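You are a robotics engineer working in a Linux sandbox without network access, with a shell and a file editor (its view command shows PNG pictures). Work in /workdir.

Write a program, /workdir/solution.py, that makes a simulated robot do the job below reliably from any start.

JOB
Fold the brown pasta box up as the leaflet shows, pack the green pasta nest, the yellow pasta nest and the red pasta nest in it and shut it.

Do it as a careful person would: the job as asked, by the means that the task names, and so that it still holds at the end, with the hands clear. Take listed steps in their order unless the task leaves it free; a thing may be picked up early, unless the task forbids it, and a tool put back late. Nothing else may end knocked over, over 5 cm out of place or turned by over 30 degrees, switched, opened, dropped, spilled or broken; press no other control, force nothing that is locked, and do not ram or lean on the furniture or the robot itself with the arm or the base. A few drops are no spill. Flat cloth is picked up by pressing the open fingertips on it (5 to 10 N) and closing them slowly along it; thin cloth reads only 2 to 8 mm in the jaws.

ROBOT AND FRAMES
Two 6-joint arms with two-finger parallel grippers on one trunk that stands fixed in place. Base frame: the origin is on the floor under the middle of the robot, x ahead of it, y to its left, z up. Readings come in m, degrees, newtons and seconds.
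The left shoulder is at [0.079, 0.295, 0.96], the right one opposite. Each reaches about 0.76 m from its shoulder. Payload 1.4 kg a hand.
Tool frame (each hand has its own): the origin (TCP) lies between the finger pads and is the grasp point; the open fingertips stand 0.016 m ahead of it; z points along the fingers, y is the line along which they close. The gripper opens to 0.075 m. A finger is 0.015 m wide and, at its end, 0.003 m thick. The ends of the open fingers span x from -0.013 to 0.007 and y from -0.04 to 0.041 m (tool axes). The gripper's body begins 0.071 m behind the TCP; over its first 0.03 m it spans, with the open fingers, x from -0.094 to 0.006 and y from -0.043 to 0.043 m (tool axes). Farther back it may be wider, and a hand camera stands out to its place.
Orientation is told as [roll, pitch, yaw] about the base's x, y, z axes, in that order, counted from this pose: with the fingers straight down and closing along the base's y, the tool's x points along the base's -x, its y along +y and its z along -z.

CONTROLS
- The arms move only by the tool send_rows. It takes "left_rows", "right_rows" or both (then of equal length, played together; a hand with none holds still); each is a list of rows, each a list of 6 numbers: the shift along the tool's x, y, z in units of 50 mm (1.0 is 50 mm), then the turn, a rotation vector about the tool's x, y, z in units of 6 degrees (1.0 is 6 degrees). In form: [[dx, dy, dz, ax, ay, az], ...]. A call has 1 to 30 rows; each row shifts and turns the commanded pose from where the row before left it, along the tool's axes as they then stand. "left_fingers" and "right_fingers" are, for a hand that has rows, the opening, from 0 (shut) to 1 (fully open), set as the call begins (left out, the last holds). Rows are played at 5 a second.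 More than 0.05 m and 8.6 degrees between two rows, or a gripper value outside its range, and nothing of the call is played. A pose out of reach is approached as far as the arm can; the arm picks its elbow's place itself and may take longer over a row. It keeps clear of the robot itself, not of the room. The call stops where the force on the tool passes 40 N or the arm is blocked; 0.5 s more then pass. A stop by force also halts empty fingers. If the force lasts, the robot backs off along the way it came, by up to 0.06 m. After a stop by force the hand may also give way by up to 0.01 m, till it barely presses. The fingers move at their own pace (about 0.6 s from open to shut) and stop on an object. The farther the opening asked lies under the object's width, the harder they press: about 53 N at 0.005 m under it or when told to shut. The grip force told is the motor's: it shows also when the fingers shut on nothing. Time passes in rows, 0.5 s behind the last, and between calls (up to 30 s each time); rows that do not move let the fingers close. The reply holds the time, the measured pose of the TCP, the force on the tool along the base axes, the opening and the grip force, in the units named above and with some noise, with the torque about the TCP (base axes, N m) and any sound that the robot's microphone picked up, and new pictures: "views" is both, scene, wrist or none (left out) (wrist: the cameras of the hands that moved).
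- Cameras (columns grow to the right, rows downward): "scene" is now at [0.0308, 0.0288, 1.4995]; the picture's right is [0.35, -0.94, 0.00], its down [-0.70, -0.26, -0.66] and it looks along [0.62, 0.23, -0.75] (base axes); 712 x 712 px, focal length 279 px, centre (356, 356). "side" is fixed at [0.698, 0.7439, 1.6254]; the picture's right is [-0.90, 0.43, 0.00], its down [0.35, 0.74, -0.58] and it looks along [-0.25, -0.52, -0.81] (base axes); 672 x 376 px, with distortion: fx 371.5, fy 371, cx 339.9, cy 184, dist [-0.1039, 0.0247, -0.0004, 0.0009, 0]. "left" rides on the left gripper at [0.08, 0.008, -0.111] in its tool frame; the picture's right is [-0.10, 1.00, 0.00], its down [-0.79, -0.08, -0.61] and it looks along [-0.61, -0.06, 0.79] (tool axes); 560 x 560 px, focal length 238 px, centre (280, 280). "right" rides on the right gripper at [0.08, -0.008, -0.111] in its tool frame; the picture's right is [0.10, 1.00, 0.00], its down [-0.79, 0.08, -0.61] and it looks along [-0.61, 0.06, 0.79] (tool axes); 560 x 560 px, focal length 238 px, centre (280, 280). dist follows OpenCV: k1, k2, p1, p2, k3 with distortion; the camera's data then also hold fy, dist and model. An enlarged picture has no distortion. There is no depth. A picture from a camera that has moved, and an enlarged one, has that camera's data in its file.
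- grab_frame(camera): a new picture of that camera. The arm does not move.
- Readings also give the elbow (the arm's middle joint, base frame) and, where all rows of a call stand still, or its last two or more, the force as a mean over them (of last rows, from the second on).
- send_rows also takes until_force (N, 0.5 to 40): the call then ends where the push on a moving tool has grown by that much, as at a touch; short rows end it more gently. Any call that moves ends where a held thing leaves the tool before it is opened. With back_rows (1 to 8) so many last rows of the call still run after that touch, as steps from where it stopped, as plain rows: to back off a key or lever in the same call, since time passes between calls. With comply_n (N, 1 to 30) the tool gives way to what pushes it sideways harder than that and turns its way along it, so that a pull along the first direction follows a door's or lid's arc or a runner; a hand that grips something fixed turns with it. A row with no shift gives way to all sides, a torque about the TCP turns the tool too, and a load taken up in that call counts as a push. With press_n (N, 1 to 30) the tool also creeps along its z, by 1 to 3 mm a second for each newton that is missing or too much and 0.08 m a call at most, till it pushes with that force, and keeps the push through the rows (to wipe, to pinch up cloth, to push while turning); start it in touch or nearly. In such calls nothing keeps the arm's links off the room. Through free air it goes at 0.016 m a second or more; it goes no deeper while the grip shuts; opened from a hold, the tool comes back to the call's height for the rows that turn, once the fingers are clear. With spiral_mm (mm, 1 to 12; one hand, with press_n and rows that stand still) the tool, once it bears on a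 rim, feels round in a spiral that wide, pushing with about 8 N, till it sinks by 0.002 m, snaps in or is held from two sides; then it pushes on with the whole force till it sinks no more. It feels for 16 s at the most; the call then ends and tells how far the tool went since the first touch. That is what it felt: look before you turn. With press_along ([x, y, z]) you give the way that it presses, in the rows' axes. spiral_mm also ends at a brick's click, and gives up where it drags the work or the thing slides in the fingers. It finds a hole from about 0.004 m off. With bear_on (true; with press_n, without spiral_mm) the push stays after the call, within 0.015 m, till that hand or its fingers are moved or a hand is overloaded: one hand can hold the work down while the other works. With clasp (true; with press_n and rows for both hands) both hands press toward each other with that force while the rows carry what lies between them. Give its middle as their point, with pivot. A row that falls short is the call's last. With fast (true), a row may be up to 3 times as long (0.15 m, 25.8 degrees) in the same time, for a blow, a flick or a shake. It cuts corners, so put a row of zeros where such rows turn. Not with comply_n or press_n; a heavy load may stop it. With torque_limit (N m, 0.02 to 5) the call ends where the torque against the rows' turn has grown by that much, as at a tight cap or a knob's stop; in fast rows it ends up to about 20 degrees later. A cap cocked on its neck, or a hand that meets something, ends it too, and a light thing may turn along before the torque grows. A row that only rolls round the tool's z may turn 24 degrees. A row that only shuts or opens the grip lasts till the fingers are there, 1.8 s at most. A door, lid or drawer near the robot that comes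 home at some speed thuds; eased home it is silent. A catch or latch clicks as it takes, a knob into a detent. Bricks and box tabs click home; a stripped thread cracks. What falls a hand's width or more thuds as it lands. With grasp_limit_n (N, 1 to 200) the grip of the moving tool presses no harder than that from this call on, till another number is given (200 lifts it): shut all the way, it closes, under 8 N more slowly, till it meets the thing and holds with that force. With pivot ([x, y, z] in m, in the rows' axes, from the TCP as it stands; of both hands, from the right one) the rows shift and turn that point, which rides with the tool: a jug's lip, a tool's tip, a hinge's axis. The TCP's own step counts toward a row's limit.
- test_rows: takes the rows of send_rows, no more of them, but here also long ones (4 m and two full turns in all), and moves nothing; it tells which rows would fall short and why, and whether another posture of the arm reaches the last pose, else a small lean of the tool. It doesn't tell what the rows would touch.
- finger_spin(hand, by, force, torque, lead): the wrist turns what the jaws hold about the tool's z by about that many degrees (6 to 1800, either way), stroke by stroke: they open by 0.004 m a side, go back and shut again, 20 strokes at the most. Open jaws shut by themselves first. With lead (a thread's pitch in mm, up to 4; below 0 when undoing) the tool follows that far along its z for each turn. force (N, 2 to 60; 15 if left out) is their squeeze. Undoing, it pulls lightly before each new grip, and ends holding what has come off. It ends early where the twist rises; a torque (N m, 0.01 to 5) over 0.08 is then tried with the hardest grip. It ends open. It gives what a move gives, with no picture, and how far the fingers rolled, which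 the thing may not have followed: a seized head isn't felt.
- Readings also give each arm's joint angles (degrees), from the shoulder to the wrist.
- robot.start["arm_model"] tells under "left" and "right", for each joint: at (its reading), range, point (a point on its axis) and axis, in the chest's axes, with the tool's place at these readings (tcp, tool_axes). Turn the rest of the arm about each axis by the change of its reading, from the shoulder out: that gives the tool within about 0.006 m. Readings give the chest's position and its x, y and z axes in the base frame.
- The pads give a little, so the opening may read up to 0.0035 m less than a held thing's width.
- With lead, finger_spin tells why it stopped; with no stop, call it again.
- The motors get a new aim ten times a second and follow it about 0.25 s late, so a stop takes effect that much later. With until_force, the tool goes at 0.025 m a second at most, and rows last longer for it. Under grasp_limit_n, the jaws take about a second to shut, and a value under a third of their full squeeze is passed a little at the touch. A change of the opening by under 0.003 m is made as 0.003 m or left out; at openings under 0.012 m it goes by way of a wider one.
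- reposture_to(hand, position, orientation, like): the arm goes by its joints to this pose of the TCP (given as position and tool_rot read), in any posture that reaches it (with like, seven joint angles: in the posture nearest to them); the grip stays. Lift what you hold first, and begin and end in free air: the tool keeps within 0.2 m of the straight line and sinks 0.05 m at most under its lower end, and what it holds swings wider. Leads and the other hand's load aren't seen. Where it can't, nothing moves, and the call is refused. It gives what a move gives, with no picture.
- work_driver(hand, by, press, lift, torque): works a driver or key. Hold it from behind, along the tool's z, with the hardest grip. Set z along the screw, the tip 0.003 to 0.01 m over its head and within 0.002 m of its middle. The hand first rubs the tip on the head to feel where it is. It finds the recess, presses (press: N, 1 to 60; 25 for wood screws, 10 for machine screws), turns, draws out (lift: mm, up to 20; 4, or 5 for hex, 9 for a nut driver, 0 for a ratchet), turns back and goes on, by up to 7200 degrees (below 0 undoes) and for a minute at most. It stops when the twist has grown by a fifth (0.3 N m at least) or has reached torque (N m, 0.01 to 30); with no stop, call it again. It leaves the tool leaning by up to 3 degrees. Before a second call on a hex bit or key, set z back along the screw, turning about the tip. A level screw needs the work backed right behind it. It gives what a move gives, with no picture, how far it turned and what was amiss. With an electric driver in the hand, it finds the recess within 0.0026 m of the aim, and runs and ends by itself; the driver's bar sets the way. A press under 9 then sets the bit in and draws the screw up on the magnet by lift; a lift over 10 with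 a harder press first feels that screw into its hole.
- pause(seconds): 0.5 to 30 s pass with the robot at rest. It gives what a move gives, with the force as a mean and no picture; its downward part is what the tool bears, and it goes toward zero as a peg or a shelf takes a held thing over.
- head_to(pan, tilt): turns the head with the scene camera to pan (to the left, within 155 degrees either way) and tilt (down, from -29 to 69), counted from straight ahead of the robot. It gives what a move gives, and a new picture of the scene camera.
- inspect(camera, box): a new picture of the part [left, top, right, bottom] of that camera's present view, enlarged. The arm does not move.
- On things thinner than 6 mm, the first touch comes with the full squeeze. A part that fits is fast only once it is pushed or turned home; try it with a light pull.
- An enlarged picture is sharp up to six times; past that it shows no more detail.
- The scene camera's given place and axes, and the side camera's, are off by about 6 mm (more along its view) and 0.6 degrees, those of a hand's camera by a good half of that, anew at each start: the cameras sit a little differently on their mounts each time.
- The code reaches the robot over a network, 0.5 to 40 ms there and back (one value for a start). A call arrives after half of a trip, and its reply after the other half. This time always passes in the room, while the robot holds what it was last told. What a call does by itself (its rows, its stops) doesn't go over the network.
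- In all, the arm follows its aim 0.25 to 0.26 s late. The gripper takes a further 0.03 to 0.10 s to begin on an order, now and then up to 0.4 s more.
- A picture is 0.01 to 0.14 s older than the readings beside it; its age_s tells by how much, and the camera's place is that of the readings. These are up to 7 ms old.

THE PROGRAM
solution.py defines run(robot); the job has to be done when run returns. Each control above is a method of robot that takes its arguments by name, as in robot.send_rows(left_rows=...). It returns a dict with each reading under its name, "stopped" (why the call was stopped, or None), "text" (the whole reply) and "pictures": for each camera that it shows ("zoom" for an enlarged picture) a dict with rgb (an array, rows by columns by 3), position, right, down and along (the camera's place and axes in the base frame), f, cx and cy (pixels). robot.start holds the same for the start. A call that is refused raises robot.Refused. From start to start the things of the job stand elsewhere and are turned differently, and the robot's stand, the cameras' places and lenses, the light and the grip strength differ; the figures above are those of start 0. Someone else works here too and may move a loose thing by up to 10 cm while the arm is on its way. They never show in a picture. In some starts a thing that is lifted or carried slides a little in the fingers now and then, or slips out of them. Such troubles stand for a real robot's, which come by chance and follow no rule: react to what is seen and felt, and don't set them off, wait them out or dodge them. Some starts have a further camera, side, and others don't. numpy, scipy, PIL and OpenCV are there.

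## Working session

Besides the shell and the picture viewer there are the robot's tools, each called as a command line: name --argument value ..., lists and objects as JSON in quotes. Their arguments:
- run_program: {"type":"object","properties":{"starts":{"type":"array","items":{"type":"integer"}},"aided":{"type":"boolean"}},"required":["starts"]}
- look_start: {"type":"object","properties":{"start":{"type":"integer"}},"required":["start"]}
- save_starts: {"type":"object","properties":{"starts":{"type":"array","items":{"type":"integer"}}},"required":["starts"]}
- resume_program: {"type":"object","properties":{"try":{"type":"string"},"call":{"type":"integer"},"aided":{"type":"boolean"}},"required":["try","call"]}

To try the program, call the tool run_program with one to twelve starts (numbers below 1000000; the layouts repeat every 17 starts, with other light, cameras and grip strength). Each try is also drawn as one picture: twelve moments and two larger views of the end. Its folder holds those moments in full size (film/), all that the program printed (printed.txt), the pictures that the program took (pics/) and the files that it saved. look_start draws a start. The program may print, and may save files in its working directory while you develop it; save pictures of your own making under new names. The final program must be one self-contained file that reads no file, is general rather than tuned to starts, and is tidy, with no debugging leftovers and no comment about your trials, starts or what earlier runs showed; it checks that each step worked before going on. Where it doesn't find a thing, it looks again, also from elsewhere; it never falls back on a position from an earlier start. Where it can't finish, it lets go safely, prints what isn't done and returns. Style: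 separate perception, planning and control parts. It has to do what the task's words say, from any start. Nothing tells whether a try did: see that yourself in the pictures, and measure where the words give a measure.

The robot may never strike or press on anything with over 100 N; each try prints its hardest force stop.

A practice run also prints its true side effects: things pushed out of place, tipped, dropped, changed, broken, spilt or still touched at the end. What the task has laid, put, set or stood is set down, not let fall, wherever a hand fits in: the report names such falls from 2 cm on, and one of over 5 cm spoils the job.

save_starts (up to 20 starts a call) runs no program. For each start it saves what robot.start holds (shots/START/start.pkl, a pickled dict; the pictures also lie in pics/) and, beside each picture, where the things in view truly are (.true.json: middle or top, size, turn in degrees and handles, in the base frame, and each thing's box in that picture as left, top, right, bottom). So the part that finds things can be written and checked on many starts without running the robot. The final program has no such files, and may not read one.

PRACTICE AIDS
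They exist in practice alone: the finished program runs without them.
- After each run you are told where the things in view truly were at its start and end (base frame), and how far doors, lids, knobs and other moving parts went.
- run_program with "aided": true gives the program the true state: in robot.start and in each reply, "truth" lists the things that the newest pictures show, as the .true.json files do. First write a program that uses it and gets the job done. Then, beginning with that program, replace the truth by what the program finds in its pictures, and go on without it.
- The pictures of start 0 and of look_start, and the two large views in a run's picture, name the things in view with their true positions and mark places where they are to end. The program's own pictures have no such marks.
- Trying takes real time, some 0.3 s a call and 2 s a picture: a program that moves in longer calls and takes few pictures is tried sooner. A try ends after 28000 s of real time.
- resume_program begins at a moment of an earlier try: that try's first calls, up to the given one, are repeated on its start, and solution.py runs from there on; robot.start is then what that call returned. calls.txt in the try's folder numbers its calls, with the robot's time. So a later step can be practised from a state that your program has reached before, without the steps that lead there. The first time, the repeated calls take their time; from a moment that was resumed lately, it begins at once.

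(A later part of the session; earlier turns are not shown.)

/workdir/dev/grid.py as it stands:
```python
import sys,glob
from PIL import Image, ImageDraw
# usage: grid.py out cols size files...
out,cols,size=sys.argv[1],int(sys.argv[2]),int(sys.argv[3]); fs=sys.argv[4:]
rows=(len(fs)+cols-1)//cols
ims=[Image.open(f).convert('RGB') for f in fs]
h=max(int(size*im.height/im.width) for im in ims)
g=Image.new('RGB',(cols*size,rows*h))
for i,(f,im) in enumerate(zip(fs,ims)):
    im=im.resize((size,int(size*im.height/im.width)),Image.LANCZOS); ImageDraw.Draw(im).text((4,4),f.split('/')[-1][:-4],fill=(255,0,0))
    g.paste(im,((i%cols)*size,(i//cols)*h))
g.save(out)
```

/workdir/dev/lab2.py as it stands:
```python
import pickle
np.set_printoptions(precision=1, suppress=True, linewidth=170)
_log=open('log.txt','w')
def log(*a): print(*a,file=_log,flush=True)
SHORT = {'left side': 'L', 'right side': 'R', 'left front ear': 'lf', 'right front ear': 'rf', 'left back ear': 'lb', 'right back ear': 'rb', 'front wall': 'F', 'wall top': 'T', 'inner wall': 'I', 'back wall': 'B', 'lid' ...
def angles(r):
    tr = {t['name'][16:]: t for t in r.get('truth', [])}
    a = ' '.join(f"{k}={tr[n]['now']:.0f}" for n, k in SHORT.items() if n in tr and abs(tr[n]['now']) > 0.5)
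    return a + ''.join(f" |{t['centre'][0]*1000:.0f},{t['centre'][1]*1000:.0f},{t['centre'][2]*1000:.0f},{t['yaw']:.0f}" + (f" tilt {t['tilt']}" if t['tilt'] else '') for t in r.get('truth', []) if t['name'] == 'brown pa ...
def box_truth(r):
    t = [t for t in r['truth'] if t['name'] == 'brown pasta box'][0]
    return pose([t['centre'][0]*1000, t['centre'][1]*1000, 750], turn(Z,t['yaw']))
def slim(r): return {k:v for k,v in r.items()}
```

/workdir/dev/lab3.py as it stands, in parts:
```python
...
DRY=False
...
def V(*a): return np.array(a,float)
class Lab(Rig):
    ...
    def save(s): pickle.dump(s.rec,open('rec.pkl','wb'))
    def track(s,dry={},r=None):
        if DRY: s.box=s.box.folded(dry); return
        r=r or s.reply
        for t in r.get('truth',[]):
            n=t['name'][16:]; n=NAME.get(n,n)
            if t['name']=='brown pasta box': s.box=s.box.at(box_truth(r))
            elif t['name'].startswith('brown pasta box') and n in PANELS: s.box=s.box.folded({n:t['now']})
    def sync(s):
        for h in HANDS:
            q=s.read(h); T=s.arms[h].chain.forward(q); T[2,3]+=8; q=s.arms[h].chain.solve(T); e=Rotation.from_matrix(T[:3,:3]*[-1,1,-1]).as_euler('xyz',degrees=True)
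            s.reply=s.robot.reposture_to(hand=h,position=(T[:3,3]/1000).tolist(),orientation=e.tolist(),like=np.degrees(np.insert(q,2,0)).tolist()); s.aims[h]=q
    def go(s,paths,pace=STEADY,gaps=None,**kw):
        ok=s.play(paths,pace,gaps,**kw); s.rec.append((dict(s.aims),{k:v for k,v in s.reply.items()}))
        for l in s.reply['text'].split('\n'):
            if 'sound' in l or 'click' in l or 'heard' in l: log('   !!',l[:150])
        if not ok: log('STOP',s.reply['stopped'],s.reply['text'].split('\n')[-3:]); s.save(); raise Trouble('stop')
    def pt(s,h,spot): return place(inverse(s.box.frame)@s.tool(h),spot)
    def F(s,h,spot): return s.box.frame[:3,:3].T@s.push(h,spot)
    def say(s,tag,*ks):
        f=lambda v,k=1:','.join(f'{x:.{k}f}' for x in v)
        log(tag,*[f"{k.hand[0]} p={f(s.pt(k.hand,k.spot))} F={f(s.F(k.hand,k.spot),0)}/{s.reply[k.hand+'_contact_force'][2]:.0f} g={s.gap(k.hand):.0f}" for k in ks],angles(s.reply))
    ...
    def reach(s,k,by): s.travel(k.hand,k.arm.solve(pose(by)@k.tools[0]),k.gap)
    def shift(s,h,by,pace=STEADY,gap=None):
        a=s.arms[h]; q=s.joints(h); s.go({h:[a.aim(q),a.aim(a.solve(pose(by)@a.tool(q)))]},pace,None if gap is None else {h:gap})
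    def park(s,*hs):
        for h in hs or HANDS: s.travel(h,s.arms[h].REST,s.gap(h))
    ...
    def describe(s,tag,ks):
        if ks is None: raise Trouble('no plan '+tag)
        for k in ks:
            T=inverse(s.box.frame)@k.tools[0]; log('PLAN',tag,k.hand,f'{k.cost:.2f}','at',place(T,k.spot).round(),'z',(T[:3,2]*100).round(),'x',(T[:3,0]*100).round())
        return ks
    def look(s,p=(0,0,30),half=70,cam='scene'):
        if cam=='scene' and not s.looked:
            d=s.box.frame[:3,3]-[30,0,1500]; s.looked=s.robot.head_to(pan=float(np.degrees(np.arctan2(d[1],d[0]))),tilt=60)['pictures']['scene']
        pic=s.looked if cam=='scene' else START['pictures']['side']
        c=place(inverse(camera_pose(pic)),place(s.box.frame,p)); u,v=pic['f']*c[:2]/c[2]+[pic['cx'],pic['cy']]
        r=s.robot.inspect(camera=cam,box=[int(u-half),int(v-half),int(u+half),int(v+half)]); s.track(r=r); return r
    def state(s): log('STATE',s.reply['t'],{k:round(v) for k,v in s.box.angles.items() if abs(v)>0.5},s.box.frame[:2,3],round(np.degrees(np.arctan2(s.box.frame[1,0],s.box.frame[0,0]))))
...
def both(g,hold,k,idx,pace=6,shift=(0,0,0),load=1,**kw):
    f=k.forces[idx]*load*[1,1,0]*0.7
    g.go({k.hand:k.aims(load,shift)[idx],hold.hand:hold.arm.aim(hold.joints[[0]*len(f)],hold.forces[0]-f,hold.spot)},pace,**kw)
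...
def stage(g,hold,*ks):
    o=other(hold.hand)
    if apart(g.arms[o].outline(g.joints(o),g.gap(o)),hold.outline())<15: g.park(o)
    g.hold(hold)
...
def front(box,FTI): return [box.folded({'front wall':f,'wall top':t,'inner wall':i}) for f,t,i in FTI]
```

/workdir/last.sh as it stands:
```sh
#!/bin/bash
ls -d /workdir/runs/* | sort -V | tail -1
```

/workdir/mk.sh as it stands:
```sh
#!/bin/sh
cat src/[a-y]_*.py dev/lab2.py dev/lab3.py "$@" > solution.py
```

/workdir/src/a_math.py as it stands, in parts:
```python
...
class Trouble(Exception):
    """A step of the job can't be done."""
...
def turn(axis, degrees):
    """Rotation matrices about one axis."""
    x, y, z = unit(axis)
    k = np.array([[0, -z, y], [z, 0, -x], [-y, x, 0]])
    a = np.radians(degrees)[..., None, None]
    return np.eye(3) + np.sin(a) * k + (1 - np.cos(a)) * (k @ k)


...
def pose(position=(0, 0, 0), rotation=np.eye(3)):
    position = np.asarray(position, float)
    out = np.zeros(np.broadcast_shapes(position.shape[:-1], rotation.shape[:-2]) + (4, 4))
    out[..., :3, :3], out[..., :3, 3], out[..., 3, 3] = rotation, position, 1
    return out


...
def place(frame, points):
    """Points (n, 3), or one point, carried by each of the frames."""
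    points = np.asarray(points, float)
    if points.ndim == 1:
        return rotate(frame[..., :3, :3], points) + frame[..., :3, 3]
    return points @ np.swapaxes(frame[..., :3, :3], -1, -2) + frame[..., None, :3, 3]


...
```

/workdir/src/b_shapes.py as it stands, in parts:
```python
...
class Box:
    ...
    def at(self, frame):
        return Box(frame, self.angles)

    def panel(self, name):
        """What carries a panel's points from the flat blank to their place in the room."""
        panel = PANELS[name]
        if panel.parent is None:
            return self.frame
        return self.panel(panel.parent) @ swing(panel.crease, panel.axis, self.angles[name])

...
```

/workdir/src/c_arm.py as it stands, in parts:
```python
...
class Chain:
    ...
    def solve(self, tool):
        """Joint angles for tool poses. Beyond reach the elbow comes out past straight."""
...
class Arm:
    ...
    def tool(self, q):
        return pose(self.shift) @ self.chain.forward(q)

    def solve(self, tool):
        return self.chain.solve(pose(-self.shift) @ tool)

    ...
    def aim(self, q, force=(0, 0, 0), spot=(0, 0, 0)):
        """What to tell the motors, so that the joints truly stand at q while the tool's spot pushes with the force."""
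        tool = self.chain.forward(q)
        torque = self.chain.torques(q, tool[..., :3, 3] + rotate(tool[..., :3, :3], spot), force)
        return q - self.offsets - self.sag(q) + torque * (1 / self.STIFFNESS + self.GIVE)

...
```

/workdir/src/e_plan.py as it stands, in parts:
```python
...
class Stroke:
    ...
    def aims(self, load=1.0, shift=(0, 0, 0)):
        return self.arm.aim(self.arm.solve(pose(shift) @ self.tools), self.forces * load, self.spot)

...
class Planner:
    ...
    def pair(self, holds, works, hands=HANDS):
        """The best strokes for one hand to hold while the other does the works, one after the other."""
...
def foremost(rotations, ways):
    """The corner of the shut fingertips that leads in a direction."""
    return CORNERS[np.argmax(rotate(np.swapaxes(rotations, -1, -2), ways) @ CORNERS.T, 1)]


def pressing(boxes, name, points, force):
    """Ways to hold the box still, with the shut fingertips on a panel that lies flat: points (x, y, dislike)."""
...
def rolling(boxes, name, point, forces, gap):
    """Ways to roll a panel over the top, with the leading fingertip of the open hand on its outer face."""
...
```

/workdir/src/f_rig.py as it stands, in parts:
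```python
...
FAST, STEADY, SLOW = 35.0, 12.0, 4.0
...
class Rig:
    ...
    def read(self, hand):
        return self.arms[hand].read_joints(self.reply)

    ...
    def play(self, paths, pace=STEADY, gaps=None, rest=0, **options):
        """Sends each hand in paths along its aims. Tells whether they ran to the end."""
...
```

```bash
cd /workdir && grep -av PLAN $(./last.sh)/log.txt | cut -c1-170 | head -50; P=$(./last.sh)/pics; python3 dev/grid.py /tmp/g.png 2 600 $(ls $P/*zoom.png | tail -4)
```

```text
hold l p=-1.4,103.1,0.7 F=0,1,-15/21 g=0 L=69 R=72 lf=82 lb=85 rb=82 F=52 |402,99,751,46
roll (52, 17, 2) r p=-1.4,-125.3,74.3 F=-0,0,1/2 g=62 L=69 lf=82 rf=80 lb=85 rb=82 F=52 T=17 I=2 |402,99,751,46
roll (66, 26, 6) r p=-0.4,-90.0,85.0 F=-0,1,0/-2 g=62 L=69 lf=82 rf=83 lb=85 rb=82 F=72 T=19 I=2 B=1 |402,99,752,46 tilt 1
roll (78, 33, 8) r p=-0.7,-65.5,82.1 F=-0,1,0/0 g=62 L=69 lf=91 rf=90 lb=85 rb=82 F=87 T=21 I=3 |402,99,751,46
roll (82, 45, 10) r p=-0.6,-53.8,76.6 F=0,2,-2/1 g=62 L=69 lf=102 rf=101 lb=85 rb=82 F=94 T=26 I=5 |402,99,752,46
roll (82, 60, 12) r p=-2.0,-44.3,65.4 F=-1,1,-2/5 g=62 L=71 R=72 lf=112 rf=113 lb=85 rb=82 F=96 T=38 I=10 |402,99,751,46
roll (82, 75, 13) r p=-1.7,-40.8,59.3 F=-0,0,-7/10 g=62 L=73 R=73 lf=120 rf=120 lb=85 rb=82 F=97 T=48 I=13 |402,99,751,46
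roll (84, 90, 15) r p=-1.6,-39.2,55.9 F=3,-0,-15/18 g=62 L=75 R=75 lf=125 rf=125 lb=85 rb=82 F=97 T=53 I=15 |402,99,751,46
roll (87, 95, 25) r p=-2.9,-38.6,53.4 F=5,-1,-23/27 g=62 L=76 R=76 lf=127 rf=127 lb=85 rb=82 F=97 T=54 I=16 |402,99,751,46
roll (89, 92, 45) r p=-4.7,-29.7,48.0 F=7,-3,-26/30 g=44 L=78 R=78 lf=128 rf=129 lb=85 rb=82 F=97 T=57 I=17 |402,99,751,46
roll (90, 90, 63) r p=-5.4,-24.1,47.1 F=8,-4,-28/33 g=31 L=79 R=79 lf=130 rf=130 lb=85 rb=82 F=96 T=60 I=17 |402,99,751,46
roll (90, 90, 78) r p=-5.7,-18.4,47.4 F=9,-6,-29/35 g=20 L=80 R=80 lf=131 rf=131 lb=85 rb=82 F=96 T=62 I=16 |402,99,751,46
squeeze r p=-2.1,-17.4,47.4 F=8,-2,-26/31 g=0 L=81 R=81 lf=131 rf=131 lb=85 rb=82 F=95 T=68 I=12 |402,99,751,46
open r p=-0.6,-16.1,44.9 F=7,-2,-23/30 g=29 L=92 R=92 lf=124 rf=120 lb=85 rb=82 F=80 T=96 I=7 |402,99,751,46
STATE 446.9 {'front wall': 80, 'wall top': 96, 'inner wall': 7, 'right side': 92, 'right front ear': 120, 'right back ear': 82, 'left side': 92, 'left front ear': 124, 'l
```

View /tmp/g.png

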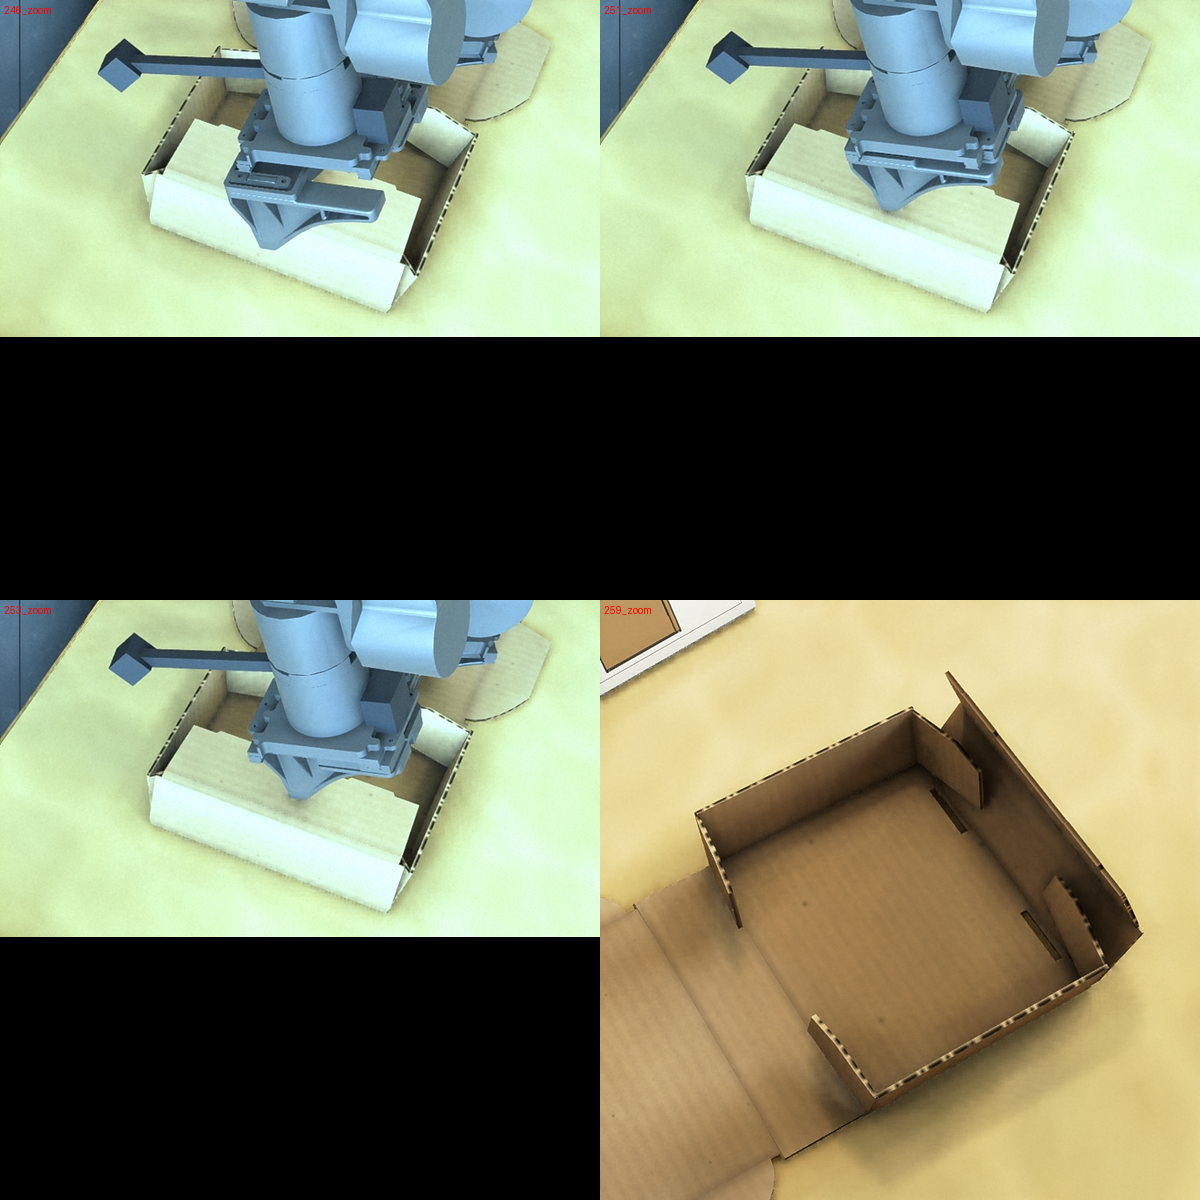

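```bash
cd /workdir
tail -1 runs/025_start9/calls.txt; tail -1 runs/025_start9/log.txt; python3 - <<'E'
import pickle
r=pickle.load(open('/workdir/runs/025_start9/rec.pkl','rb'))
print({t['name'][16:]:t['now'] for t in r[-1][1]['truth'] if 'now' in t})
print({t['name'][16:]:t['now'] for t in r[-3][1]['truth'] if 'now' in t})
E
```

```text
215 446.9 s inspect
STATE 446.9 {'front wall': 80, 'wall top': 96, 'inner wall': 7, 'right side': 92, 'right front ear': 120, 'right back ear': 82, 'left side': 92, 'left front ear': 124, 'left back ear': 85} [402.  99.] 46
{'lid flap': -0.0, 'right lid wing': 0.0, 'lid': 0.0, 'left lid wing': 0.0, 'right back ear': 82.3}
{'back wall': -0.0, 'left back ear': 84.5, 'inner wall': 5.3, 'right back ear': 82.3, 'wall top': 50.3, 'lid': 0.0, 'front wall': 54.7, 'right front ear': 80.3, 'left front ear': 81.9, 'left side': 77.6, 'right side': 79.2}
```

```bash
cd /workdir && python3 - <<'E'
s=open('dev/lab3.py').read()
s=s.replace("        ok=s.play(paths,pace,gaps,**kw); s.rec","        ok=s.play(paths,pace,gaps,**kw); DRY or s.track(); s.rec")
open('dev/lab3.py','w').write(s)
E
cat > dev/e11.py <<'E'
KN={'left side':78,'right side':79,'left front ear':82,'right front ear':80,'left back ear':85,'right back ear':82,'front wall':55,'wall top':50,'inner wall':5}
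def run(robot):
    g=Lab(robot,KN); g.box=g.box.at(pose((402,99,750),turn(Z,46))); g.sync(); g.look()
    try:
        A=[(55,50,5),(64,60,6),(73,70,7),(78,80,8),(80,90,10),(82,92,16),(84,90,28),(86,88,40),(88,88,52),(90,90,65),(90,90,78)]
        B=front(g.box,A); nrm=np.array([b.panel('inner wall')[:3,2] for b in B])
        R=rolling(B,'inner wall',-131.1-38,nrm*np.array([0,1,2,2,3,4,5,5,5,5,5])[:,None],62)
        H=pressing(front(g.box,[(50,0,0),(90,90,0)]),'base',[(x,y,abs(x)/150) for x in (-30,0,30) for y in (50,100,140)],-14*Z)
        hold,k=g.describe('roll',g.pl.pair(H,[R])); out=-g.box.frame[:3,1]; dz=-1
        g.stage(hold); g.reach(k,out*10+Z*5)
        for i in range(8): both(g,hold,k,[i],6,Z*dz); g.say(f'roll {A[i]}',k)
        g.look(cam='side',half=50)
        for i,gap in ((8,44),(9,30),(10,18)):
            both(g,hold,k,[i],8,Z*dz-out*(62-gap)/2,gaps={k.hand:gap}); g.say(f'roll {A[i]}',k)
        both(g,hold,k,[10],8,Z*dz-out*(62-18)/2+out*2,0,gaps={k.hand:0},grasp_limit_n=30,rest=5); g.say('squeeze',k)
        g.look(cam='side',half=50)
        both(g,hold,k,[10],8,Z*dz-out*(62-18)/2+out*2,0,gaps={k.hand:30},rest=2); g.say('open',k)
        g.track({'front wall':90,'wall top':90,'inner wall':90}); g.shift(k.hand,70*Z); g.shift(hold.hand,12*Z)
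    except Trouble as e: log('TROUBLE',e)
    g.park(); g.look(); g.state(); g.save()
E
./mk.sh dev/e11.py && time python3 dev/dry.py rest; grep -a 'PLAN\|TROU\|ROUTE' /tmp/log.txt | cut -c1-200
```

```text
last: STATE 36.599999999999994 {'front wall': 90, 'wall top': 90, 'inner wall': 90, 'right side': 79, 'rig
dry t 36.599999999999994
PLAN roll left 0.01 at [  0. 100.   3.] z [  -2.   -8. -100.] x [-87. -48.   6.]
PLAN roll right 0.16 at [  0. -91.  83.] z [ 31.   0. -95.] x [-95.   0. -31.]
real	0m1.362s
user	0m1.339s
sys	0m0.151s
```

resume_program --try "runs/025_start9" --call 215 --aided true

```text
start 9: the program ran to its end; ended at 485 s after 23 calls; force stops 0; side effects: pasta box front is still touched; pasta box inner is still touched; picture: runs/026_start9/film.png
truly, at the start (base frame, m): brown pasta box middle [0.392, 0.069, 0.751], turned 45.0 degrees; green pasta nest middle [0.655, -0.325, 0.771], turned 47.0 degrees; brown pasta box inside top [0.391, 0.07, 0.753], turned 45.0 degrees; yellow pasta nest middle [0.589, -0.264, 0.771], turned 97.0 degrees; red pasta nest middle [0.523, -0.202, 0.771], turned 147.0 degrees; brown pasta box left back ear middle [0.24, 0.058, 0.751], turned to 0.0 degrees (shut 90.0, open 0.0); brown pasta box left side middle [0.31, -0.013, 0.751], turned to 0.0 degrees (shut 90.0, open 0.0); brown pasta box back wall middle [0.321, 0.14, 0.751], turned to -0.0 degrees (shut 90.0, open 0.0); brown pasta box left lid wing middle [0.177, 0.135, 0.751], turned to 0.0 degrees (shut 90.0, open 0.0); brown pasta box lid middle [0.253, 0.208, 0.751], turned to 0.0 degrees (shut 90.0, open 0.0); brown pasta box left front ear middle [0.383, -0.085, 0.751], turned to -0.0 degrees (shut 90.0,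 open 0.0); brown pasta box front wall middle [0.464, -0.002, 0.751], turned to -0.0 degrees (shut 90.0, open 0.0); pasta board middle [0.589, -0.264, 0.754], turned 47.0 degrees; brown pasta box right back ear middle [0.403, 0.221, 0.751], turned to 0.0 degrees (shut 90.0, open 0.0); brown pasta box wall top middle [0.483, -0.022, 0.751], turned to -0.0 degrees (shut 90.0, open 0.0); brown pasta box lid flap middle [0.189, 0.272, 0.751], turned to 0.0 degrees (shut 90.0, open 0.0)
truly, at the end (base frame, m): brown pasta box middle [0.223, -0.408, 1.004], turned -50.0 degrees; green pasta nest middle [0.655, -0.325, 0.771], turned 47.0 degrees; brown pasta box inside top [0.224, -0.407, 1.005], turned -50.0 degrees; yellow pasta nest middle [0.589, -0.264, 0.771], turned 97.0 degrees; red pasta nest middle [0.523, -0.202, 0.771], turned 147.0 degrees; brown pasta box wall top middle [0.181, -0.441, 1.075], turned to 73.4 degrees (shut 90.0, open 0.0); brown pasta box front wall middle [0.173, -0.449, 1.053], turned to 88.3 degrees (shut 90.0, open 0.0); brown pasta box inner wall middle [0.184, -0.439, 1.052], turned to 87.1 degrees (shut 90.0, open 0.0); brown pasta box left front ear middle [0.135, -0.398, 1.051], turned to 89.5 degrees (shut 90.0, open 0.0); brown pasta box right front ear middle [0.216, -0.495, 1.054], turned to 89.5 degrees (shut 90.0, open 0.0); brown pasta box left side middle [0.169, -0.332, 1.024], turned to 88.0 degrees (shut 90.0, open 0.0); brown pasta box right side middle [0.288, -0.473, 1.029], turned to 88.0 degrees (shut 90.0, open 0.0); brown pasta box left back ear middle [0.242, -0.307, 1.0], turned to 84.1 degrees (shut 90.0, open 0.0); brown pasta box right back ear middle [0.327, -0.407, 1.003], turned to 82.3 degrees (shut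 90.0, open 0.0); brown pasta box back wall middle [0.296, -0.348, 0.969], turned to -1.2 degrees (shut 90.0, open 0.0); brown pasta box lid middle [0.365, -0.292, 0.934], turned to -0.2 degrees (shut 90.0, open 0.0)
truly, parts that move: brown pasta box left back ear turns from 90 (shut) to 0 (open) degrees: 0 at the start, 0 to 84.6 on the way, 84.1 at the end; brown pasta box left side turns from 90 (shut) to 0 (open) degrees: 0 at the start, 0 to 92.1 on the way, 88 at the end; brown pasta box back wall turns from 90 (shut) to 0 (open) degrees: -0 at the start, -1.2 to 0.7 on the way, -1.2 at the end; brown pasta box left lid wing turns from 90 (shut) to 0 (open) degrees: 0 at the start, 0 to 0 on the way, 0 at the end; brown pasta box lid turns from 90 (shut) to 0 (open) degrees: 0 at the start, -0.2 to 0.1 on the way, -0.2 at the end; brown pasta box left front ear turns from 90 (shut) to 0 (open) degrees: -0 at the start, -0 to 131.2 on the way, 89.5 at the end; brown pasta box front wall turns from 90 (shut) to 0 (open) degrees: -0 at the start, -0 to 97.2 on the way, 88.3 at the end; brown pasta box right back ear turns from 90 (shut) to 0 (open) degrees: 0 at the start, 0 to 82.3 on the way, 82.3 at the end
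```

```bash
cd /workdir && grep -av PLAN $(./last.sh)/log.txt | cut -c1-200 | sed 's/ lb=[0-9]* rb=[0-9]*//; s/ |[0-9,]*$//' | head -50
```

```text
hold l p=0.7,104.2,0.8 F=-0,1,-13/18 g=0 L=78 R=79 lf=82 F=55
roll (55, 50, 5) r p=-2.6,-93.0,78.7 F=0,-0,1/-0 g=62 L=78 R=79 lf=82 rf=80 F=55 T=50 I=5
roll (64, 60, 6) r p=-1.8,-70.1,77.1 F=-1,0,1/0 g=62 L=77 R=78 lf=82 rf=83 F=65 T=58 I=5
roll (73, 70, 7) r p=-1.1,-51.7,68.6 F=-1,0,0/1 g=62 L=77 R=77 lf=87 rf=86 F=72 T=68 I=8
roll (78, 80, 8) r p=-1.0,-44.0,62.1 F=0,-0,-4/4 g=62 L=79 R=79 lf=98 rf=96 F=78 T=71 I=10
roll (80, 90, 10) r p=-0.5,-37.5,54.6 F=1,-1,-6/5 g=62 L=82 R=83 lf=107 rf=106 F=84 T=75 I=11
roll (82, 92, 16) r p=-0.3,-33.9,44.7 F=1,-2,-5/4 g=62 L=89 R=89 lf=110 rf=108 F=87 T=84 I=12
roll (84, 90, 28) r p=-0.4,-34.2,40.5 F=1,-3,-8/10 g=62 L=92 R=91 lf=109 rf=106 F=87 T=88 I=14
roll (86, 88, 40) r p=0.1,-34.2,40.6 F=3,-4,-14/17 g=62 L=92 R=91 lf=109 rf=106 F=87 T=88 I=15
roll (88, 88, 52) r p=-0.6,-25.9,40.8 F=4,-5,-19/21 g=45 L=92 R=92 lf=108 rf=106 F=87 T=86 I=18
roll (90, 90, 65) r p=0.0,-28.9,39.4 F=5,-4,-21/27 g=32 L=92 R=86 lf=107 rf=93 F=89 T=65 I=50
STOP stopped in row 1 (right hand): the held thing left the tool; the commanded pose is now the measured one ['chest axes: [[1.0, 0.0, 0.0], [0.0, 1.0, 0.0], [0.0, 0.0, 1.0]]', 'head pan, tilt: [14.9,
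TROUBLE stop
STATE 485.4 {'front wall': 88, 'wall top': 73, 'inner wall': 87, 'back wall': -1, 'right side': 88, 'right front ear': 90, 'right back ear': 82, 'left side': 88, 'left front ear': 90, 'left back ear':
```

```bash
cd /workdir
python3 - <<'E'
s=open('dev/lab3.py').read()
s+='''def jaws(g,h,gap,limit=200,rest=1): g.go({h:[g.aims[h]]},gaps={h:gap},rest=rest,grasp_limit_n=limit)
def roll(g,A,fz,cam=False):
    B=front(g.box,A+[(90,80,56)]); R=rolling(B,'inner wall',-131.1-39,-np.array(fz+[4])[:,None]*Z,62)
    H=pressing(front(g.box,[(50,0,0),(90,90,0)]),'base',[(x,y,abs(x)/150) for x in (-30,0,30) for y in (50,100,140)],-14*Z)
    hold,k=g.describe('roll',g.pl.pair(H,[R])); out=-g.box.frame[:3,1]; dz=-1
    g.stage(hold); g.reach(k,out*10+Z*5)
    for i in range(len(B)): both(g,hold,k,[i],6,Z*dz); g.say(f'roll {B[i].angles["front wall"]:.0f},{B[i].angles["wall top"]:.0f},{B[i].angles["inner wall"]:.0f}',k)
    return hold,k
'''
open('dev/lab3.py','w').write(s)
E
cat > dev/e11.py <<'E'
KN={'left side':78,'right side':79,'left front ear':82,'right front ear':80,'left back ear':85,'right back ear':82,'front wall':55,'wall top':50,'inner wall':5}
def run(robot):
    g=Lab(robot,KN); g.box=g.box.at(pose((402,99,750),turn(Z,46))); g.sync()
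    try:
        A=[(55,50,5),(72,50,5),(86,52,5),(90,58,6),(90,68,8),(90,78,10),(90,86,14),(89,70,10),(89,86,14),(88,70,10),(88,86,14),(88,82,28),(89,80,42)]
        hold,k=roll(g,A,[0,0,1,2,3,3,4,3,4,3,4,6,6]); h=k.hand
        if g.pt(h,k.spot)[2]<33 or DRY:
            jaws(g,h,36); g.say('jaws',k)
            both(g,hold,k,[len(A)],6,-7*Z,0); g.say('down',k)
            jaws(g,h,20); g.say('jaws',k)
            jaws(g,h,0,15,5); g.say('squeeze15',k)
            jaws(g,h,0,30,5); g.say('squeeze30',k)
            g.look(cam='side',half=50)
            jaws(g,h,30,rest=2); g.say('open',k)
        g.track({'front wall':90,'wall top':90,'inner wall':90}); g.shift(k.hand,70*Z); g.shift(hold.hand,12*Z)
        g.park()
    except Trouble as e: log('TROUBLE',e)
    g.look(); g.state(); g.save()
E
./mk.sh dev/e11.py && time python3 dev/dry.py rest; grep -a 'PLAN\|TROU\|ROUTE' /tmp/log.txt | cut -c1-200
```

```text
last: STATE 43.69999999999999 {'front wall': 90, 'wall top': 90, 'inner wall': 90, 'right side': 79, 'righ
dry t 44.69999999999999
PLAN roll left 0.01 at [  0. 100.   3.] z [  -2.   -8. -100.] x [-87. -48.   6.]
PLAN roll right 0.16 at [ -0. -91.  84.] z [ 31.   0. -95.] x [-95.   0. -31.]
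real	0m1.333s
user	0m1.249s
sys	0m0.196s
```

resume_program --try "runs/025_start9" --call 215 --aided true

```text
start 9: the program ran to its end; ended at 482 s after 24 calls; force stops 0; side effects: pasta box front is still touched; pasta box inner is still touched; pasta box back is still touched; picture: runs/027_start9/film.png
truly, at the start (base frame, m): brown pasta box middle [0.392, 0.069, 0.751], turned 45.0 degrees; green pasta nest middle [0.655, -0.325, 0.771], turned 47.0 degrees; brown pasta box inside top [0.391, 0.07, 0.753], turned 45.0 degrees; yellow pasta nest middle [0.589, -0.264, 0.771], turned 97.0 degrees; red pasta nest middle [0.523, -0.202, 0.771], turned 147.0 degrees; brown pasta box left back ear middle [0.24, 0.058, 0.751], turned to 0.0 degrees (shut 90.0, open 0.0); brown pasta box left side middle [0.31, -0.013, 0.751], turned to 0.0 degrees (shut 90.0, open 0.0); brown pasta box back wall middle [0.321, 0.14, 0.751], turned to -0.0 degrees (shut 90.0, open 0.0); brown pasta box left lid wing middle [0.177, 0.135, 0.751], turned to 0.0 degrees (shut 90.0, open 0.0); brown pasta box lid middle [0.253, 0.208, 0.751], turned to 0.0 degrees (shut 90.0, open 0.0); brown pasta box left front ear middle [0.383, -0.085, 0.751], turned to -0.0 degrees (shut 90.0, open 0.0); brown pasta box front wall middle [0.464, -0.002, 0.751], turned to -0.0 degrees (shut 90.0, open 0.0); pasta board middle [0.589, -0.264, 0.754], turned 47.0 degrees; brown pasta box right back ear middle [0.403, 0.221, 0.751], turned to 0.0 degrees (shut 90.0, open 0.0); brown pasta box wall top middle [0.483, -0.022, 0.751], turned to -0.0 degrees (shut 90.0, open 0.0); brown pasta box lid flap middle [0.189, 0.272, 0.751], turned to 0.0 degrees (shut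 90.0, open 0.0)
truly, at the end (base frame, m): brown pasta box middle [0.402, 0.099, 0.752], turned 46.0 degrees; green pasta nest middle [0.655, -0.325, 0.771], turned 47.0 degrees; brown pasta box inside top [0.401, 0.1, 0.753], turned 46.0 degrees; yellow pasta nest middle [0.589, -0.264, 0.771], turned 97.0 degrees; red pasta nest middle [0.523, -0.202, 0.771], turned 147.0 degrees; brown pasta box wall top middle [0.455, 0.047, 0.799], turned to 97.1 degrees (shut 90.0, open 0.0); brown pasta box inner wall middle [0.446, 0.056, 0.777], turned to 61.1 degrees (shut 90.0, open 0.0); brown pasta box front wall middle [0.457, 0.045, 0.776], turned to 89.1 degrees (shut 90.0, open 0.0); brown pasta box back wall middle [0.33, 0.169, 0.751], turned to -0.0 degrees (shut 90.0, open 0.0); brown pasta box right front ear middle [0.498, 0.092, 0.776], turned to 89.6 degrees (shut 90.0, open 0.0); brown pasta box left front ear middle [0.411, 0.003, 0.776], turned to 89.6 degrees (shut 90.0, open 0.0); brown pasta box left back ear middle [0.303, 0.105, 0.775], turned to 84.5 degrees (shut 90.0, open 0.0); brown pasta box right back ear middle [0.392, 0.199, 0.775], turned to 82.3 degrees (shut 90.0, open 0.0); brown pasta box lid middle [0.261, 0.236, 0.752], turned to 0.1 degrees (shut 90.0, open 0.0); brown pasta box right side middle [0.466, 0.164, 0.776], turned to 90.0 degrees (shut 90.0, open 0.0); brown pasta box left side middle [0.338, 0.033, 0.776], turned to 90.0 degrees (shut 90.0, open 0.0)
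truly, parts that move: brown pasta box left back ear turns from 90 (shut) to 0 (open) degrees: 0 at the start, 0 to 84.5 on the way, 84.5 at the end; brown pasta box left side turns from 90 (shut) to 0 (open) degrees: 0 at the start, 0 to 90.8 on the way, 90 at the end; brown pasta box back wall turns from 90 (shut) to 0 (open) degrees: -0 at the start, -0 to -0 on the way, -0 at the end; brown pasta box left lid wing turns from 90 (shut) to 0 (open) degrees: 0 at the start, 0 to 0 on the way, 0 at the end; brown pasta box lid turns from 90 (shut) to 0 (open) degrees: 0 at the start, 0 to 0.1 on the way, 0.1 at the end; brown pasta box left front ear turns from 90 (shut) to 0 (open) degrees: -0 at the start, -0 to 109.9 on the way, 89.6 at the end; brown pasta box front wall turns from 90 (shut) to 0 (open) degrees: -0 at the start, -0 to 89.2 on the way, 89.1 at the end; brown pasta box right back ear turns from 90 (shut) to 0 (open) degrees: 0 at the start, 0 to 82.3 on the way, 82.3 at the end
```

```bash
cd /workdir && cat > show.sh <<'E'
#!/bin/bash
grep -av PLAN $(/workdir/last.sh)/log.txt | sed 's/ |[0-9,]*$//' | sed "${1:-s/xxx//}" | cut -c1-${W:-170} | head -${N:-60}
E
chmod +x show.sh; ./show.sh 's/ lb=[0-9]* rb=[0-9]*//'
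```

```text
hold l p=1.1,104.3,0.7 F=-1,1,-13/17 g=0 L=78 R=79 lf=82 F=55
roll 55,50,5 r p=-3.3,-91.5,79.9 F=-1,-0,2/0 g=62 L=78 R=79 lf=82 rf=80 F=55 T=50 I=5
roll 72,50,5 r p=-1.6,-67.1,81.0 F=-1,0,2/1 g=62 L=77 R=78 lf=83 rf=83 F=67 T=53 I=5
roll 86,52,5 r p=-1.2,-47.2,75.7 F=-0,0,0/2 g=62 L=77 R=77 lf=86 rf=86 F=75 T=62 I=7
roll 90,58,6 r p=-0.9,-38.6,69.1 F=-0,0,-1/2 g=62 L=78 R=78 lf=94 rf=94 F=80 T=66 I=9
roll 90,68,8 r p=-0.5,-33.5,63.4 F=0,0,-4/4 g=62 L=80 R=80 lf=100 rf=99 F=82 T=69 I=10
roll 90,78,10 r p=-0.0,-28.8,55.4 F=1,-0,-5/4 g=62 L=83 R=83 lf=108 rf=106 F=87 T=73 I=11
roll 90,86,14 r p=-0.2,-26.9,44.1 F=0,-1,-4/3 g=62 L=89 R=89 lf=110 rf=108 F=89 T=83 I=13
roll 89,70,10 r p=-0.5,-31.8,52.5 F=-1,-1,3/-1 g=62 L=86 R=86 lf=99 rf=96 F=84 T=80 I=10
roll 89,86,14 r p=-1.1,-30.3,44.6 F=-1,-1,-3/5 g=62 L=89 R=88 lf=98 rf=96 F=84 T=86 I=13
roll 88,70,10 r p=-1.0,-32.4,55.6 F=-1,-1,2/0 g=62 L=85 R=86 lf=93 rf=91 F=83 T=78 I=10
roll 88,86,14 r p=-0.6,-30.8,45.6 F=-1,-0,-3/5 g=62 L=88 R=88 lf=93 rf=90 F=83 T=86 I=14
roll 88,82,28 r p=-0.7,-31.9,36.3 F=-2,-1,-3/5 g=62 L=91 R=90 lf=92 rf=90 F=84 T=92 I=18
roll 89,80,42 r p=-0.6,-32.7,32.0 F=-1,-1,-5/7 g=62 L=91 R=90 lf=92 rf=90 F=84 T=89 I=27
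roll 90,80,56 r p=-0.6,-35.2,19.9 F=-1,-2,-1/2 g=62 L=90 R=90 lf=89 rf=89 F=87 T=90 I=40
jaws r p=-0.6,-27.7,21.8 F=-0,-4,-2/2 g=36 L=89 R=89 lf=90 rf=90 F=88 T=93 I=40
down r p=-1.3,-27.7,20.2 F=1,-3,-2/1 g=36 L=90 R=90 lf=90 rf=90 F=88 T=96 I=39
STOP stopped in row 1 (right hand): the held thing left the tool; the commanded pose is now the measured one ['chest axes: [[1.0, 0.0, 0.0001], [0.0, 1.0, 0.0], [-0.0001,
TROUBLE stop
STATE 481.4 {'front wall': 89, 'wall top': 97, 'inner wall': 61, 'right side': 90, 'right front ear': 90, 'right back ear': 82, 'left side': 90, 'left front ear': 90, 'le
```

```bash
cd /workdir
python3 - <<'E'
import pickle
r=pickle.load(open('/workdir/runs/027_start9/rec.pkl','rb'))
for a,x in r[-3:]: print(x['left_contact_force'],x['left_position'],x['right_contact_force'],x['right_finger_gap'],x['right_grip_force'],x['stopped'])
print(r[-1][1]['text'][:300])
E
tail -5 runs/027_start9/calls.txt
```

```text
[-1.0, 1.9, 16.6] [0.3263, 0.1722, 0.7647] [-6.2, -1.2, 2.3] 0.0365 1.8 None
[-0.1, 1.6, 15.9] [0.3263, 0.1722, 0.7647] [-8.4, -3.6, 1.0] 0.0363 1.3 None
[-0.1, 1.2, 4.6] [0.3267, 0.1711, 0.7656] [-0.4, 0.2, 0.8] 0.0194 6.2 stopped in row 1 (right hand): the held thing left the tool; the commanded pose is now the measured one
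t: 481.4
left_position: [0.3267, 0.1711, 0.7656]
left_tool_rot: [1.0, 3.5, 73.4]
left_contact_force: [-0.1, 1.2, 4.6]
left_mean force: [-0.42, 2.05, 16.67]
left_torque: [0.08, -0.13, 0.03]
left_finger_gap: 0.0
left_grip_force: 40.9
left_joint angles: [15.3, 26.0, 0.0, 128.1, 27.0, 86.5, 88.6]
left_e
235 479.3 s send_rows
236 480.0 s send_rows
237 481.4 s send_rows
238 482.4 s head_to
239 482.4 s inspect
```

```bash
cd /workdir && python3 - <<'E'
s=open('dev/lab3.py').read()
s=s.replace("        if not ok: log('STOP',s.reply['stopped'],s.reply['text'].split('\\n')[-3:]); s.save(); raise Trouble('stop')",
"        if not ok:\n            log('STOP',str(s.reply['stopped'])[:70]); s.save()\n            if 'left the tool' not in str(s.reply['stopped']): raise Trouble('stop')")
s+='''class Spot:
    def __init__(s,hand,spot=(0,0,16)): s.hand,s.spot=hand,V(*spot)
'''
open('dev/lab3.py','w').write(s)
E
cat > dev/e12.py <<'E'
def run(robot):
    g=Lab(robot); h='right'; k=Spot(h)
    try:
        for lim in (10,20,30,45,200):
            jaws(g,h,0,lim,6); g.say(f'squeeze{lim} {g.reply["right_grip_force"]}',k)
            if g.box.angles['inner wall']+g.box.angles['wall top']>178: break
        g.look(cam='side',half=50)
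        jaws(g,h,30,rest=2); g.say('open',k)
        g.shift(k.hand,70*Z); g.say('up',k); g.shift('left',12*Z)
        g.park()
    except Trouble as e: log('TROUBLE',e)
    g.look(); g.state(); g.save()
E
./mk.sh dev/e12.py
```

```text
(no output)
```

resume_program --try "runs/027_start9" --call 237 --aided true

```text
start 9: the program ran to its end; ended at 505 s after 13 calls; force stops 0; side effects: none; picture: runs/028_start9/film.png
truly, at the start (base frame, m): brown pasta box middle [0.392, 0.069, 0.751], turned 45.0 degrees; green pasta nest middle [0.655, -0.325, 0.771], turned 47.0 degrees; brown pasta box inside top [0.391, 0.07, 0.753], turned 45.0 degrees; yellow pasta nest middle [0.589, -0.264, 0.771], turned 97.0 degrees; red pasta nest middle [0.523, -0.202, 0.771], turned 147.0 degrees; brown pasta box left back ear middle [0.24, 0.058, 0.751], turned to 0.0 degrees (shut 90.0, open 0.0); brown pasta box left side middle [0.31, -0.013, 0.751], turned to 0.0 degrees (shut 90.0, open 0.0); brown pasta box back wall middle [0.321, 0.14, 0.751], turned to -0.0 degrees (shut 90.0, open 0.0); brown pasta box left lid wing middle [0.177, 0.135, 0.751], turned to 0.0 degrees (shut 90.0, open 0.0); brown pasta box lid middle [0.253, 0.208, 0.751], turned to 0.0 degrees (shut 90.0, open 0.0); brown pasta box left front ear middle [0.383, -0.085, 0.751], turned to -0.0 degrees (shut 90.0, open 0.0); brown pasta box front wall middle [0.464, -0.002, 0.751], turned to -0.0 degrees (shut 90.0, open 0.0); pasta board middle [0.589, -0.264, 0.754], turned 47.0 degrees; brown pasta box right back ear middle [0.403, 0.221, 0.751], turned to 0.0 degrees (shut 90.0, open 0.0); brown pasta box wall top middle [0.483, -0.022, 0.751], turned to -0.0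 degrees (shut 90.0, open 0.0); brown pasta box lid flap middle [0.189, 0.272, 0.751], turned to 0.0 degrees (shut 90.0, open 0.0)
truly, at the end (base frame, m): brown pasta box middle [0.402, 0.099, 0.752], turned 46.0 degrees; green pasta nest middle [0.655, -0.325, 0.771], turned 47.0 degrees; brown pasta box inside top [0.401, 0.1, 0.753], turned 46.0 degrees; yellow pasta nest middle [0.589, -0.264, 0.771], turned 97.0 degrees; red pasta nest middle [0.523, -0.202, 0.771], turned 147.0 degrees; brown pasta box lid flap middle [0.196, 0.299, 0.752], turned to -0.0 degrees (shut 90.0, open 0.0); brown pasta box right lid wing middle [0.333, 0.313, 0.752], turned to 0.0 degrees (shut 90.0, open 0.0); brown pasta box lid middle [0.262, 0.235, 0.751], turned to 0.0 degrees (shut 90.0, open 0.0); box leaflet middle [0.505, 0.453, 0.883], turned -38.0 degrees; brown pasta box left lid wing middle [0.186, 0.162, 0.752], turned to 0.0 degrees (shut 90.0, open 0.0); brown pasta box right back ear middle [0.396, 0.202, 0.78], turned to 82.3 degrees (shut 90.0, open 0.0)
truly, parts that move: brown pasta box left back ear turns from 90 (shut) to 0 (open) degrees: 0 at the start, 0 to 84.5 on the way, 84.5 at the end; brown pasta box left side turns from 90 (shut) to 0 (open) degrees: 0 at the start, 0 to 90.8 on the way, 77.6 at the end; brown pasta box back wall turns from 90 (shut) to 0 (open) degrees: -0 at the start, -0 to 0.8 on the way, -0 at the end; brown pasta box left lid wing turns from 90 (shut) to 0 (open) degrees: 0 at the start, 0 to 0 on the way, 0 at the end; brown pasta box lid turns from 90 (shut) to 0 (open) degrees: 0 at the start, 0 to 0.1 on the way, 0 at the end; brown pasta box left front ear turns from 90 (shut) to 0 (open) degrees: -0 at the start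, -0 to 109.9 on the way, 81.9 at the end; brown pasta box front wall turns from 90 (shut) to 0 (open) degrees: -0 at the start, -0 to 89.2 on the way, 55 at the end; brown pasta box right back ear turns from 90 (shut) to 0 (open) degrees: 0 at the start, 0 to 82.3 on the way, 82.3 at the end
```

```bash
cd /workdir && ./show.sh 's/ lb=[0-9]* rb=[0-9]*//'; tail -1 $(./last.sh)/calls.txt; P=$(./last.sh)/pics; python3 dev/grid.py /tmp/g.png 2 600 $(ls $P/*zoom.png | tail -2)
```

```text
squeeze10 8.3 r p=5.1,-67.3,21.1 F=0,-0,-1/1 g=19 L=90 R=90 lf=90 rf=90 F=89 T=96 I=63
squeeze20 19.3 r p=5.1,-66.3,20.5 F=-0,-0,0/1 g=18 L=90 R=90 lf=90 rf=90 F=89 T=96 I=63
squeeze30 26.2 r p=5.4,-67.3,22.6 F=1,-0,-2/2 g=18 L=89 R=90 lf=90 rf=90 F=89 T=92 I=69 B=1 |402,99,753,46 tilt 1
squeeze45 42.9 r p=5.0,-66.6,22.1 F=-0,-1,-1/3 g=17 L=89 R=89 lf=90 rf=90 F=89 T=91 I=71 B=1 |402,99,752,46 tilt 1
squeeze200 41.8 r p=5.2,-66.7,22.2 F=-0,-1,-1/3 g=17 L=89 R=89 lf=90 rf=90 F=89 T=90 I=72 B=1 |402,99,752,46 tilt 1
open r p=6.8,-64.3,25.3 F=1,-2,-4/2 g=30 L=89 R=89 lf=89 rf=89 F=87 T=83 I=58
up r p=5.9,-65.6,91.6 F=-2,0,3/-3 g=30 L=78 R=79 lf=82 rf=80 F=55 T=56 I=41
STATE 504.0 {'front wall': 55, 'wall top': 56, 'inner wall': 41, 'right side': 79, 'right front ear': 80, 'right back ear': 82, 'left side': 78, 'left front ear': 82, 'le
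250 505.0 s inspect
```

View /tmp/g.png

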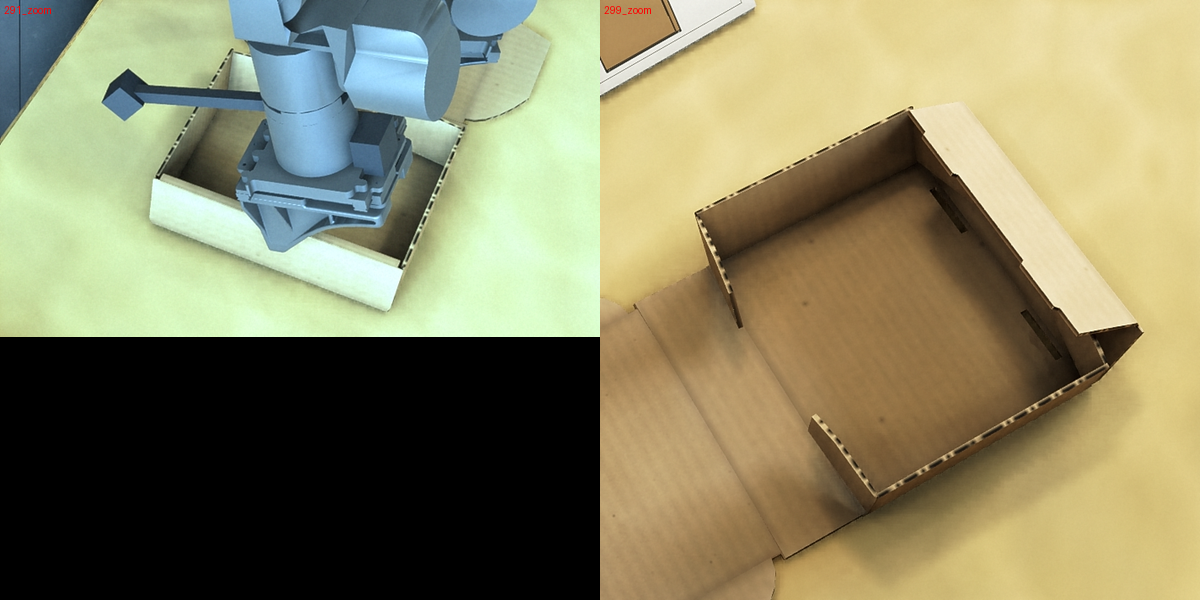

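```bash
cd /workdir && cat > dev/e12.py <<'E'
def run(robot):
    g=Lab(robot); h='right'; k=Spot(h); a=g.arms[h]
    try:
        g.sync()
        jaws(g,h,28); g.say('28',k)
        T=g.tool(h); low=foremost(T[None,:3,:3],-Z)[0]*[1,0,1]; k.spot=low; p=g.pt(h,low)
        to=place(g.box.frame,(p[0],-64,2.6)); q=a.solve(pose(to-place(T,low))@T)
        g.go({h:a.aim(q,-6*Z,low)},SLOW); g.say('down',k)
        for lim in (10,20,30,45):
            jaws(g,h,0,lim,6); g.say(f'squeeze{lim} {g.reply["right_grip_force"]}',k)
            if g.box.angles['inner wall']+g.box.angles['wall top']>178: break
        g.look(cam='side',half=50)
        jaws(g,h,30,rest=2); g.say('open',k)
        g.shift(k.hand,70*Z); g.say('up',k); g.shift('left',12*Z)
        g.park()
    except Trouble as e: log('TROUBLE',e)
    g.look(); g.state(); g.save()
E
sed -i 's/T\[2,3\]+=8; q=s.arms/T[2,3]+=up; q=s.arms/; s/    def sync(s):/    def sync(s,up=8):/' dev/lab3.py; sed -i 's/g.sync()/g.sync(0)/' dev/e12.py; ./mk.sh dev/e12.py
```

```text
(no output)
```

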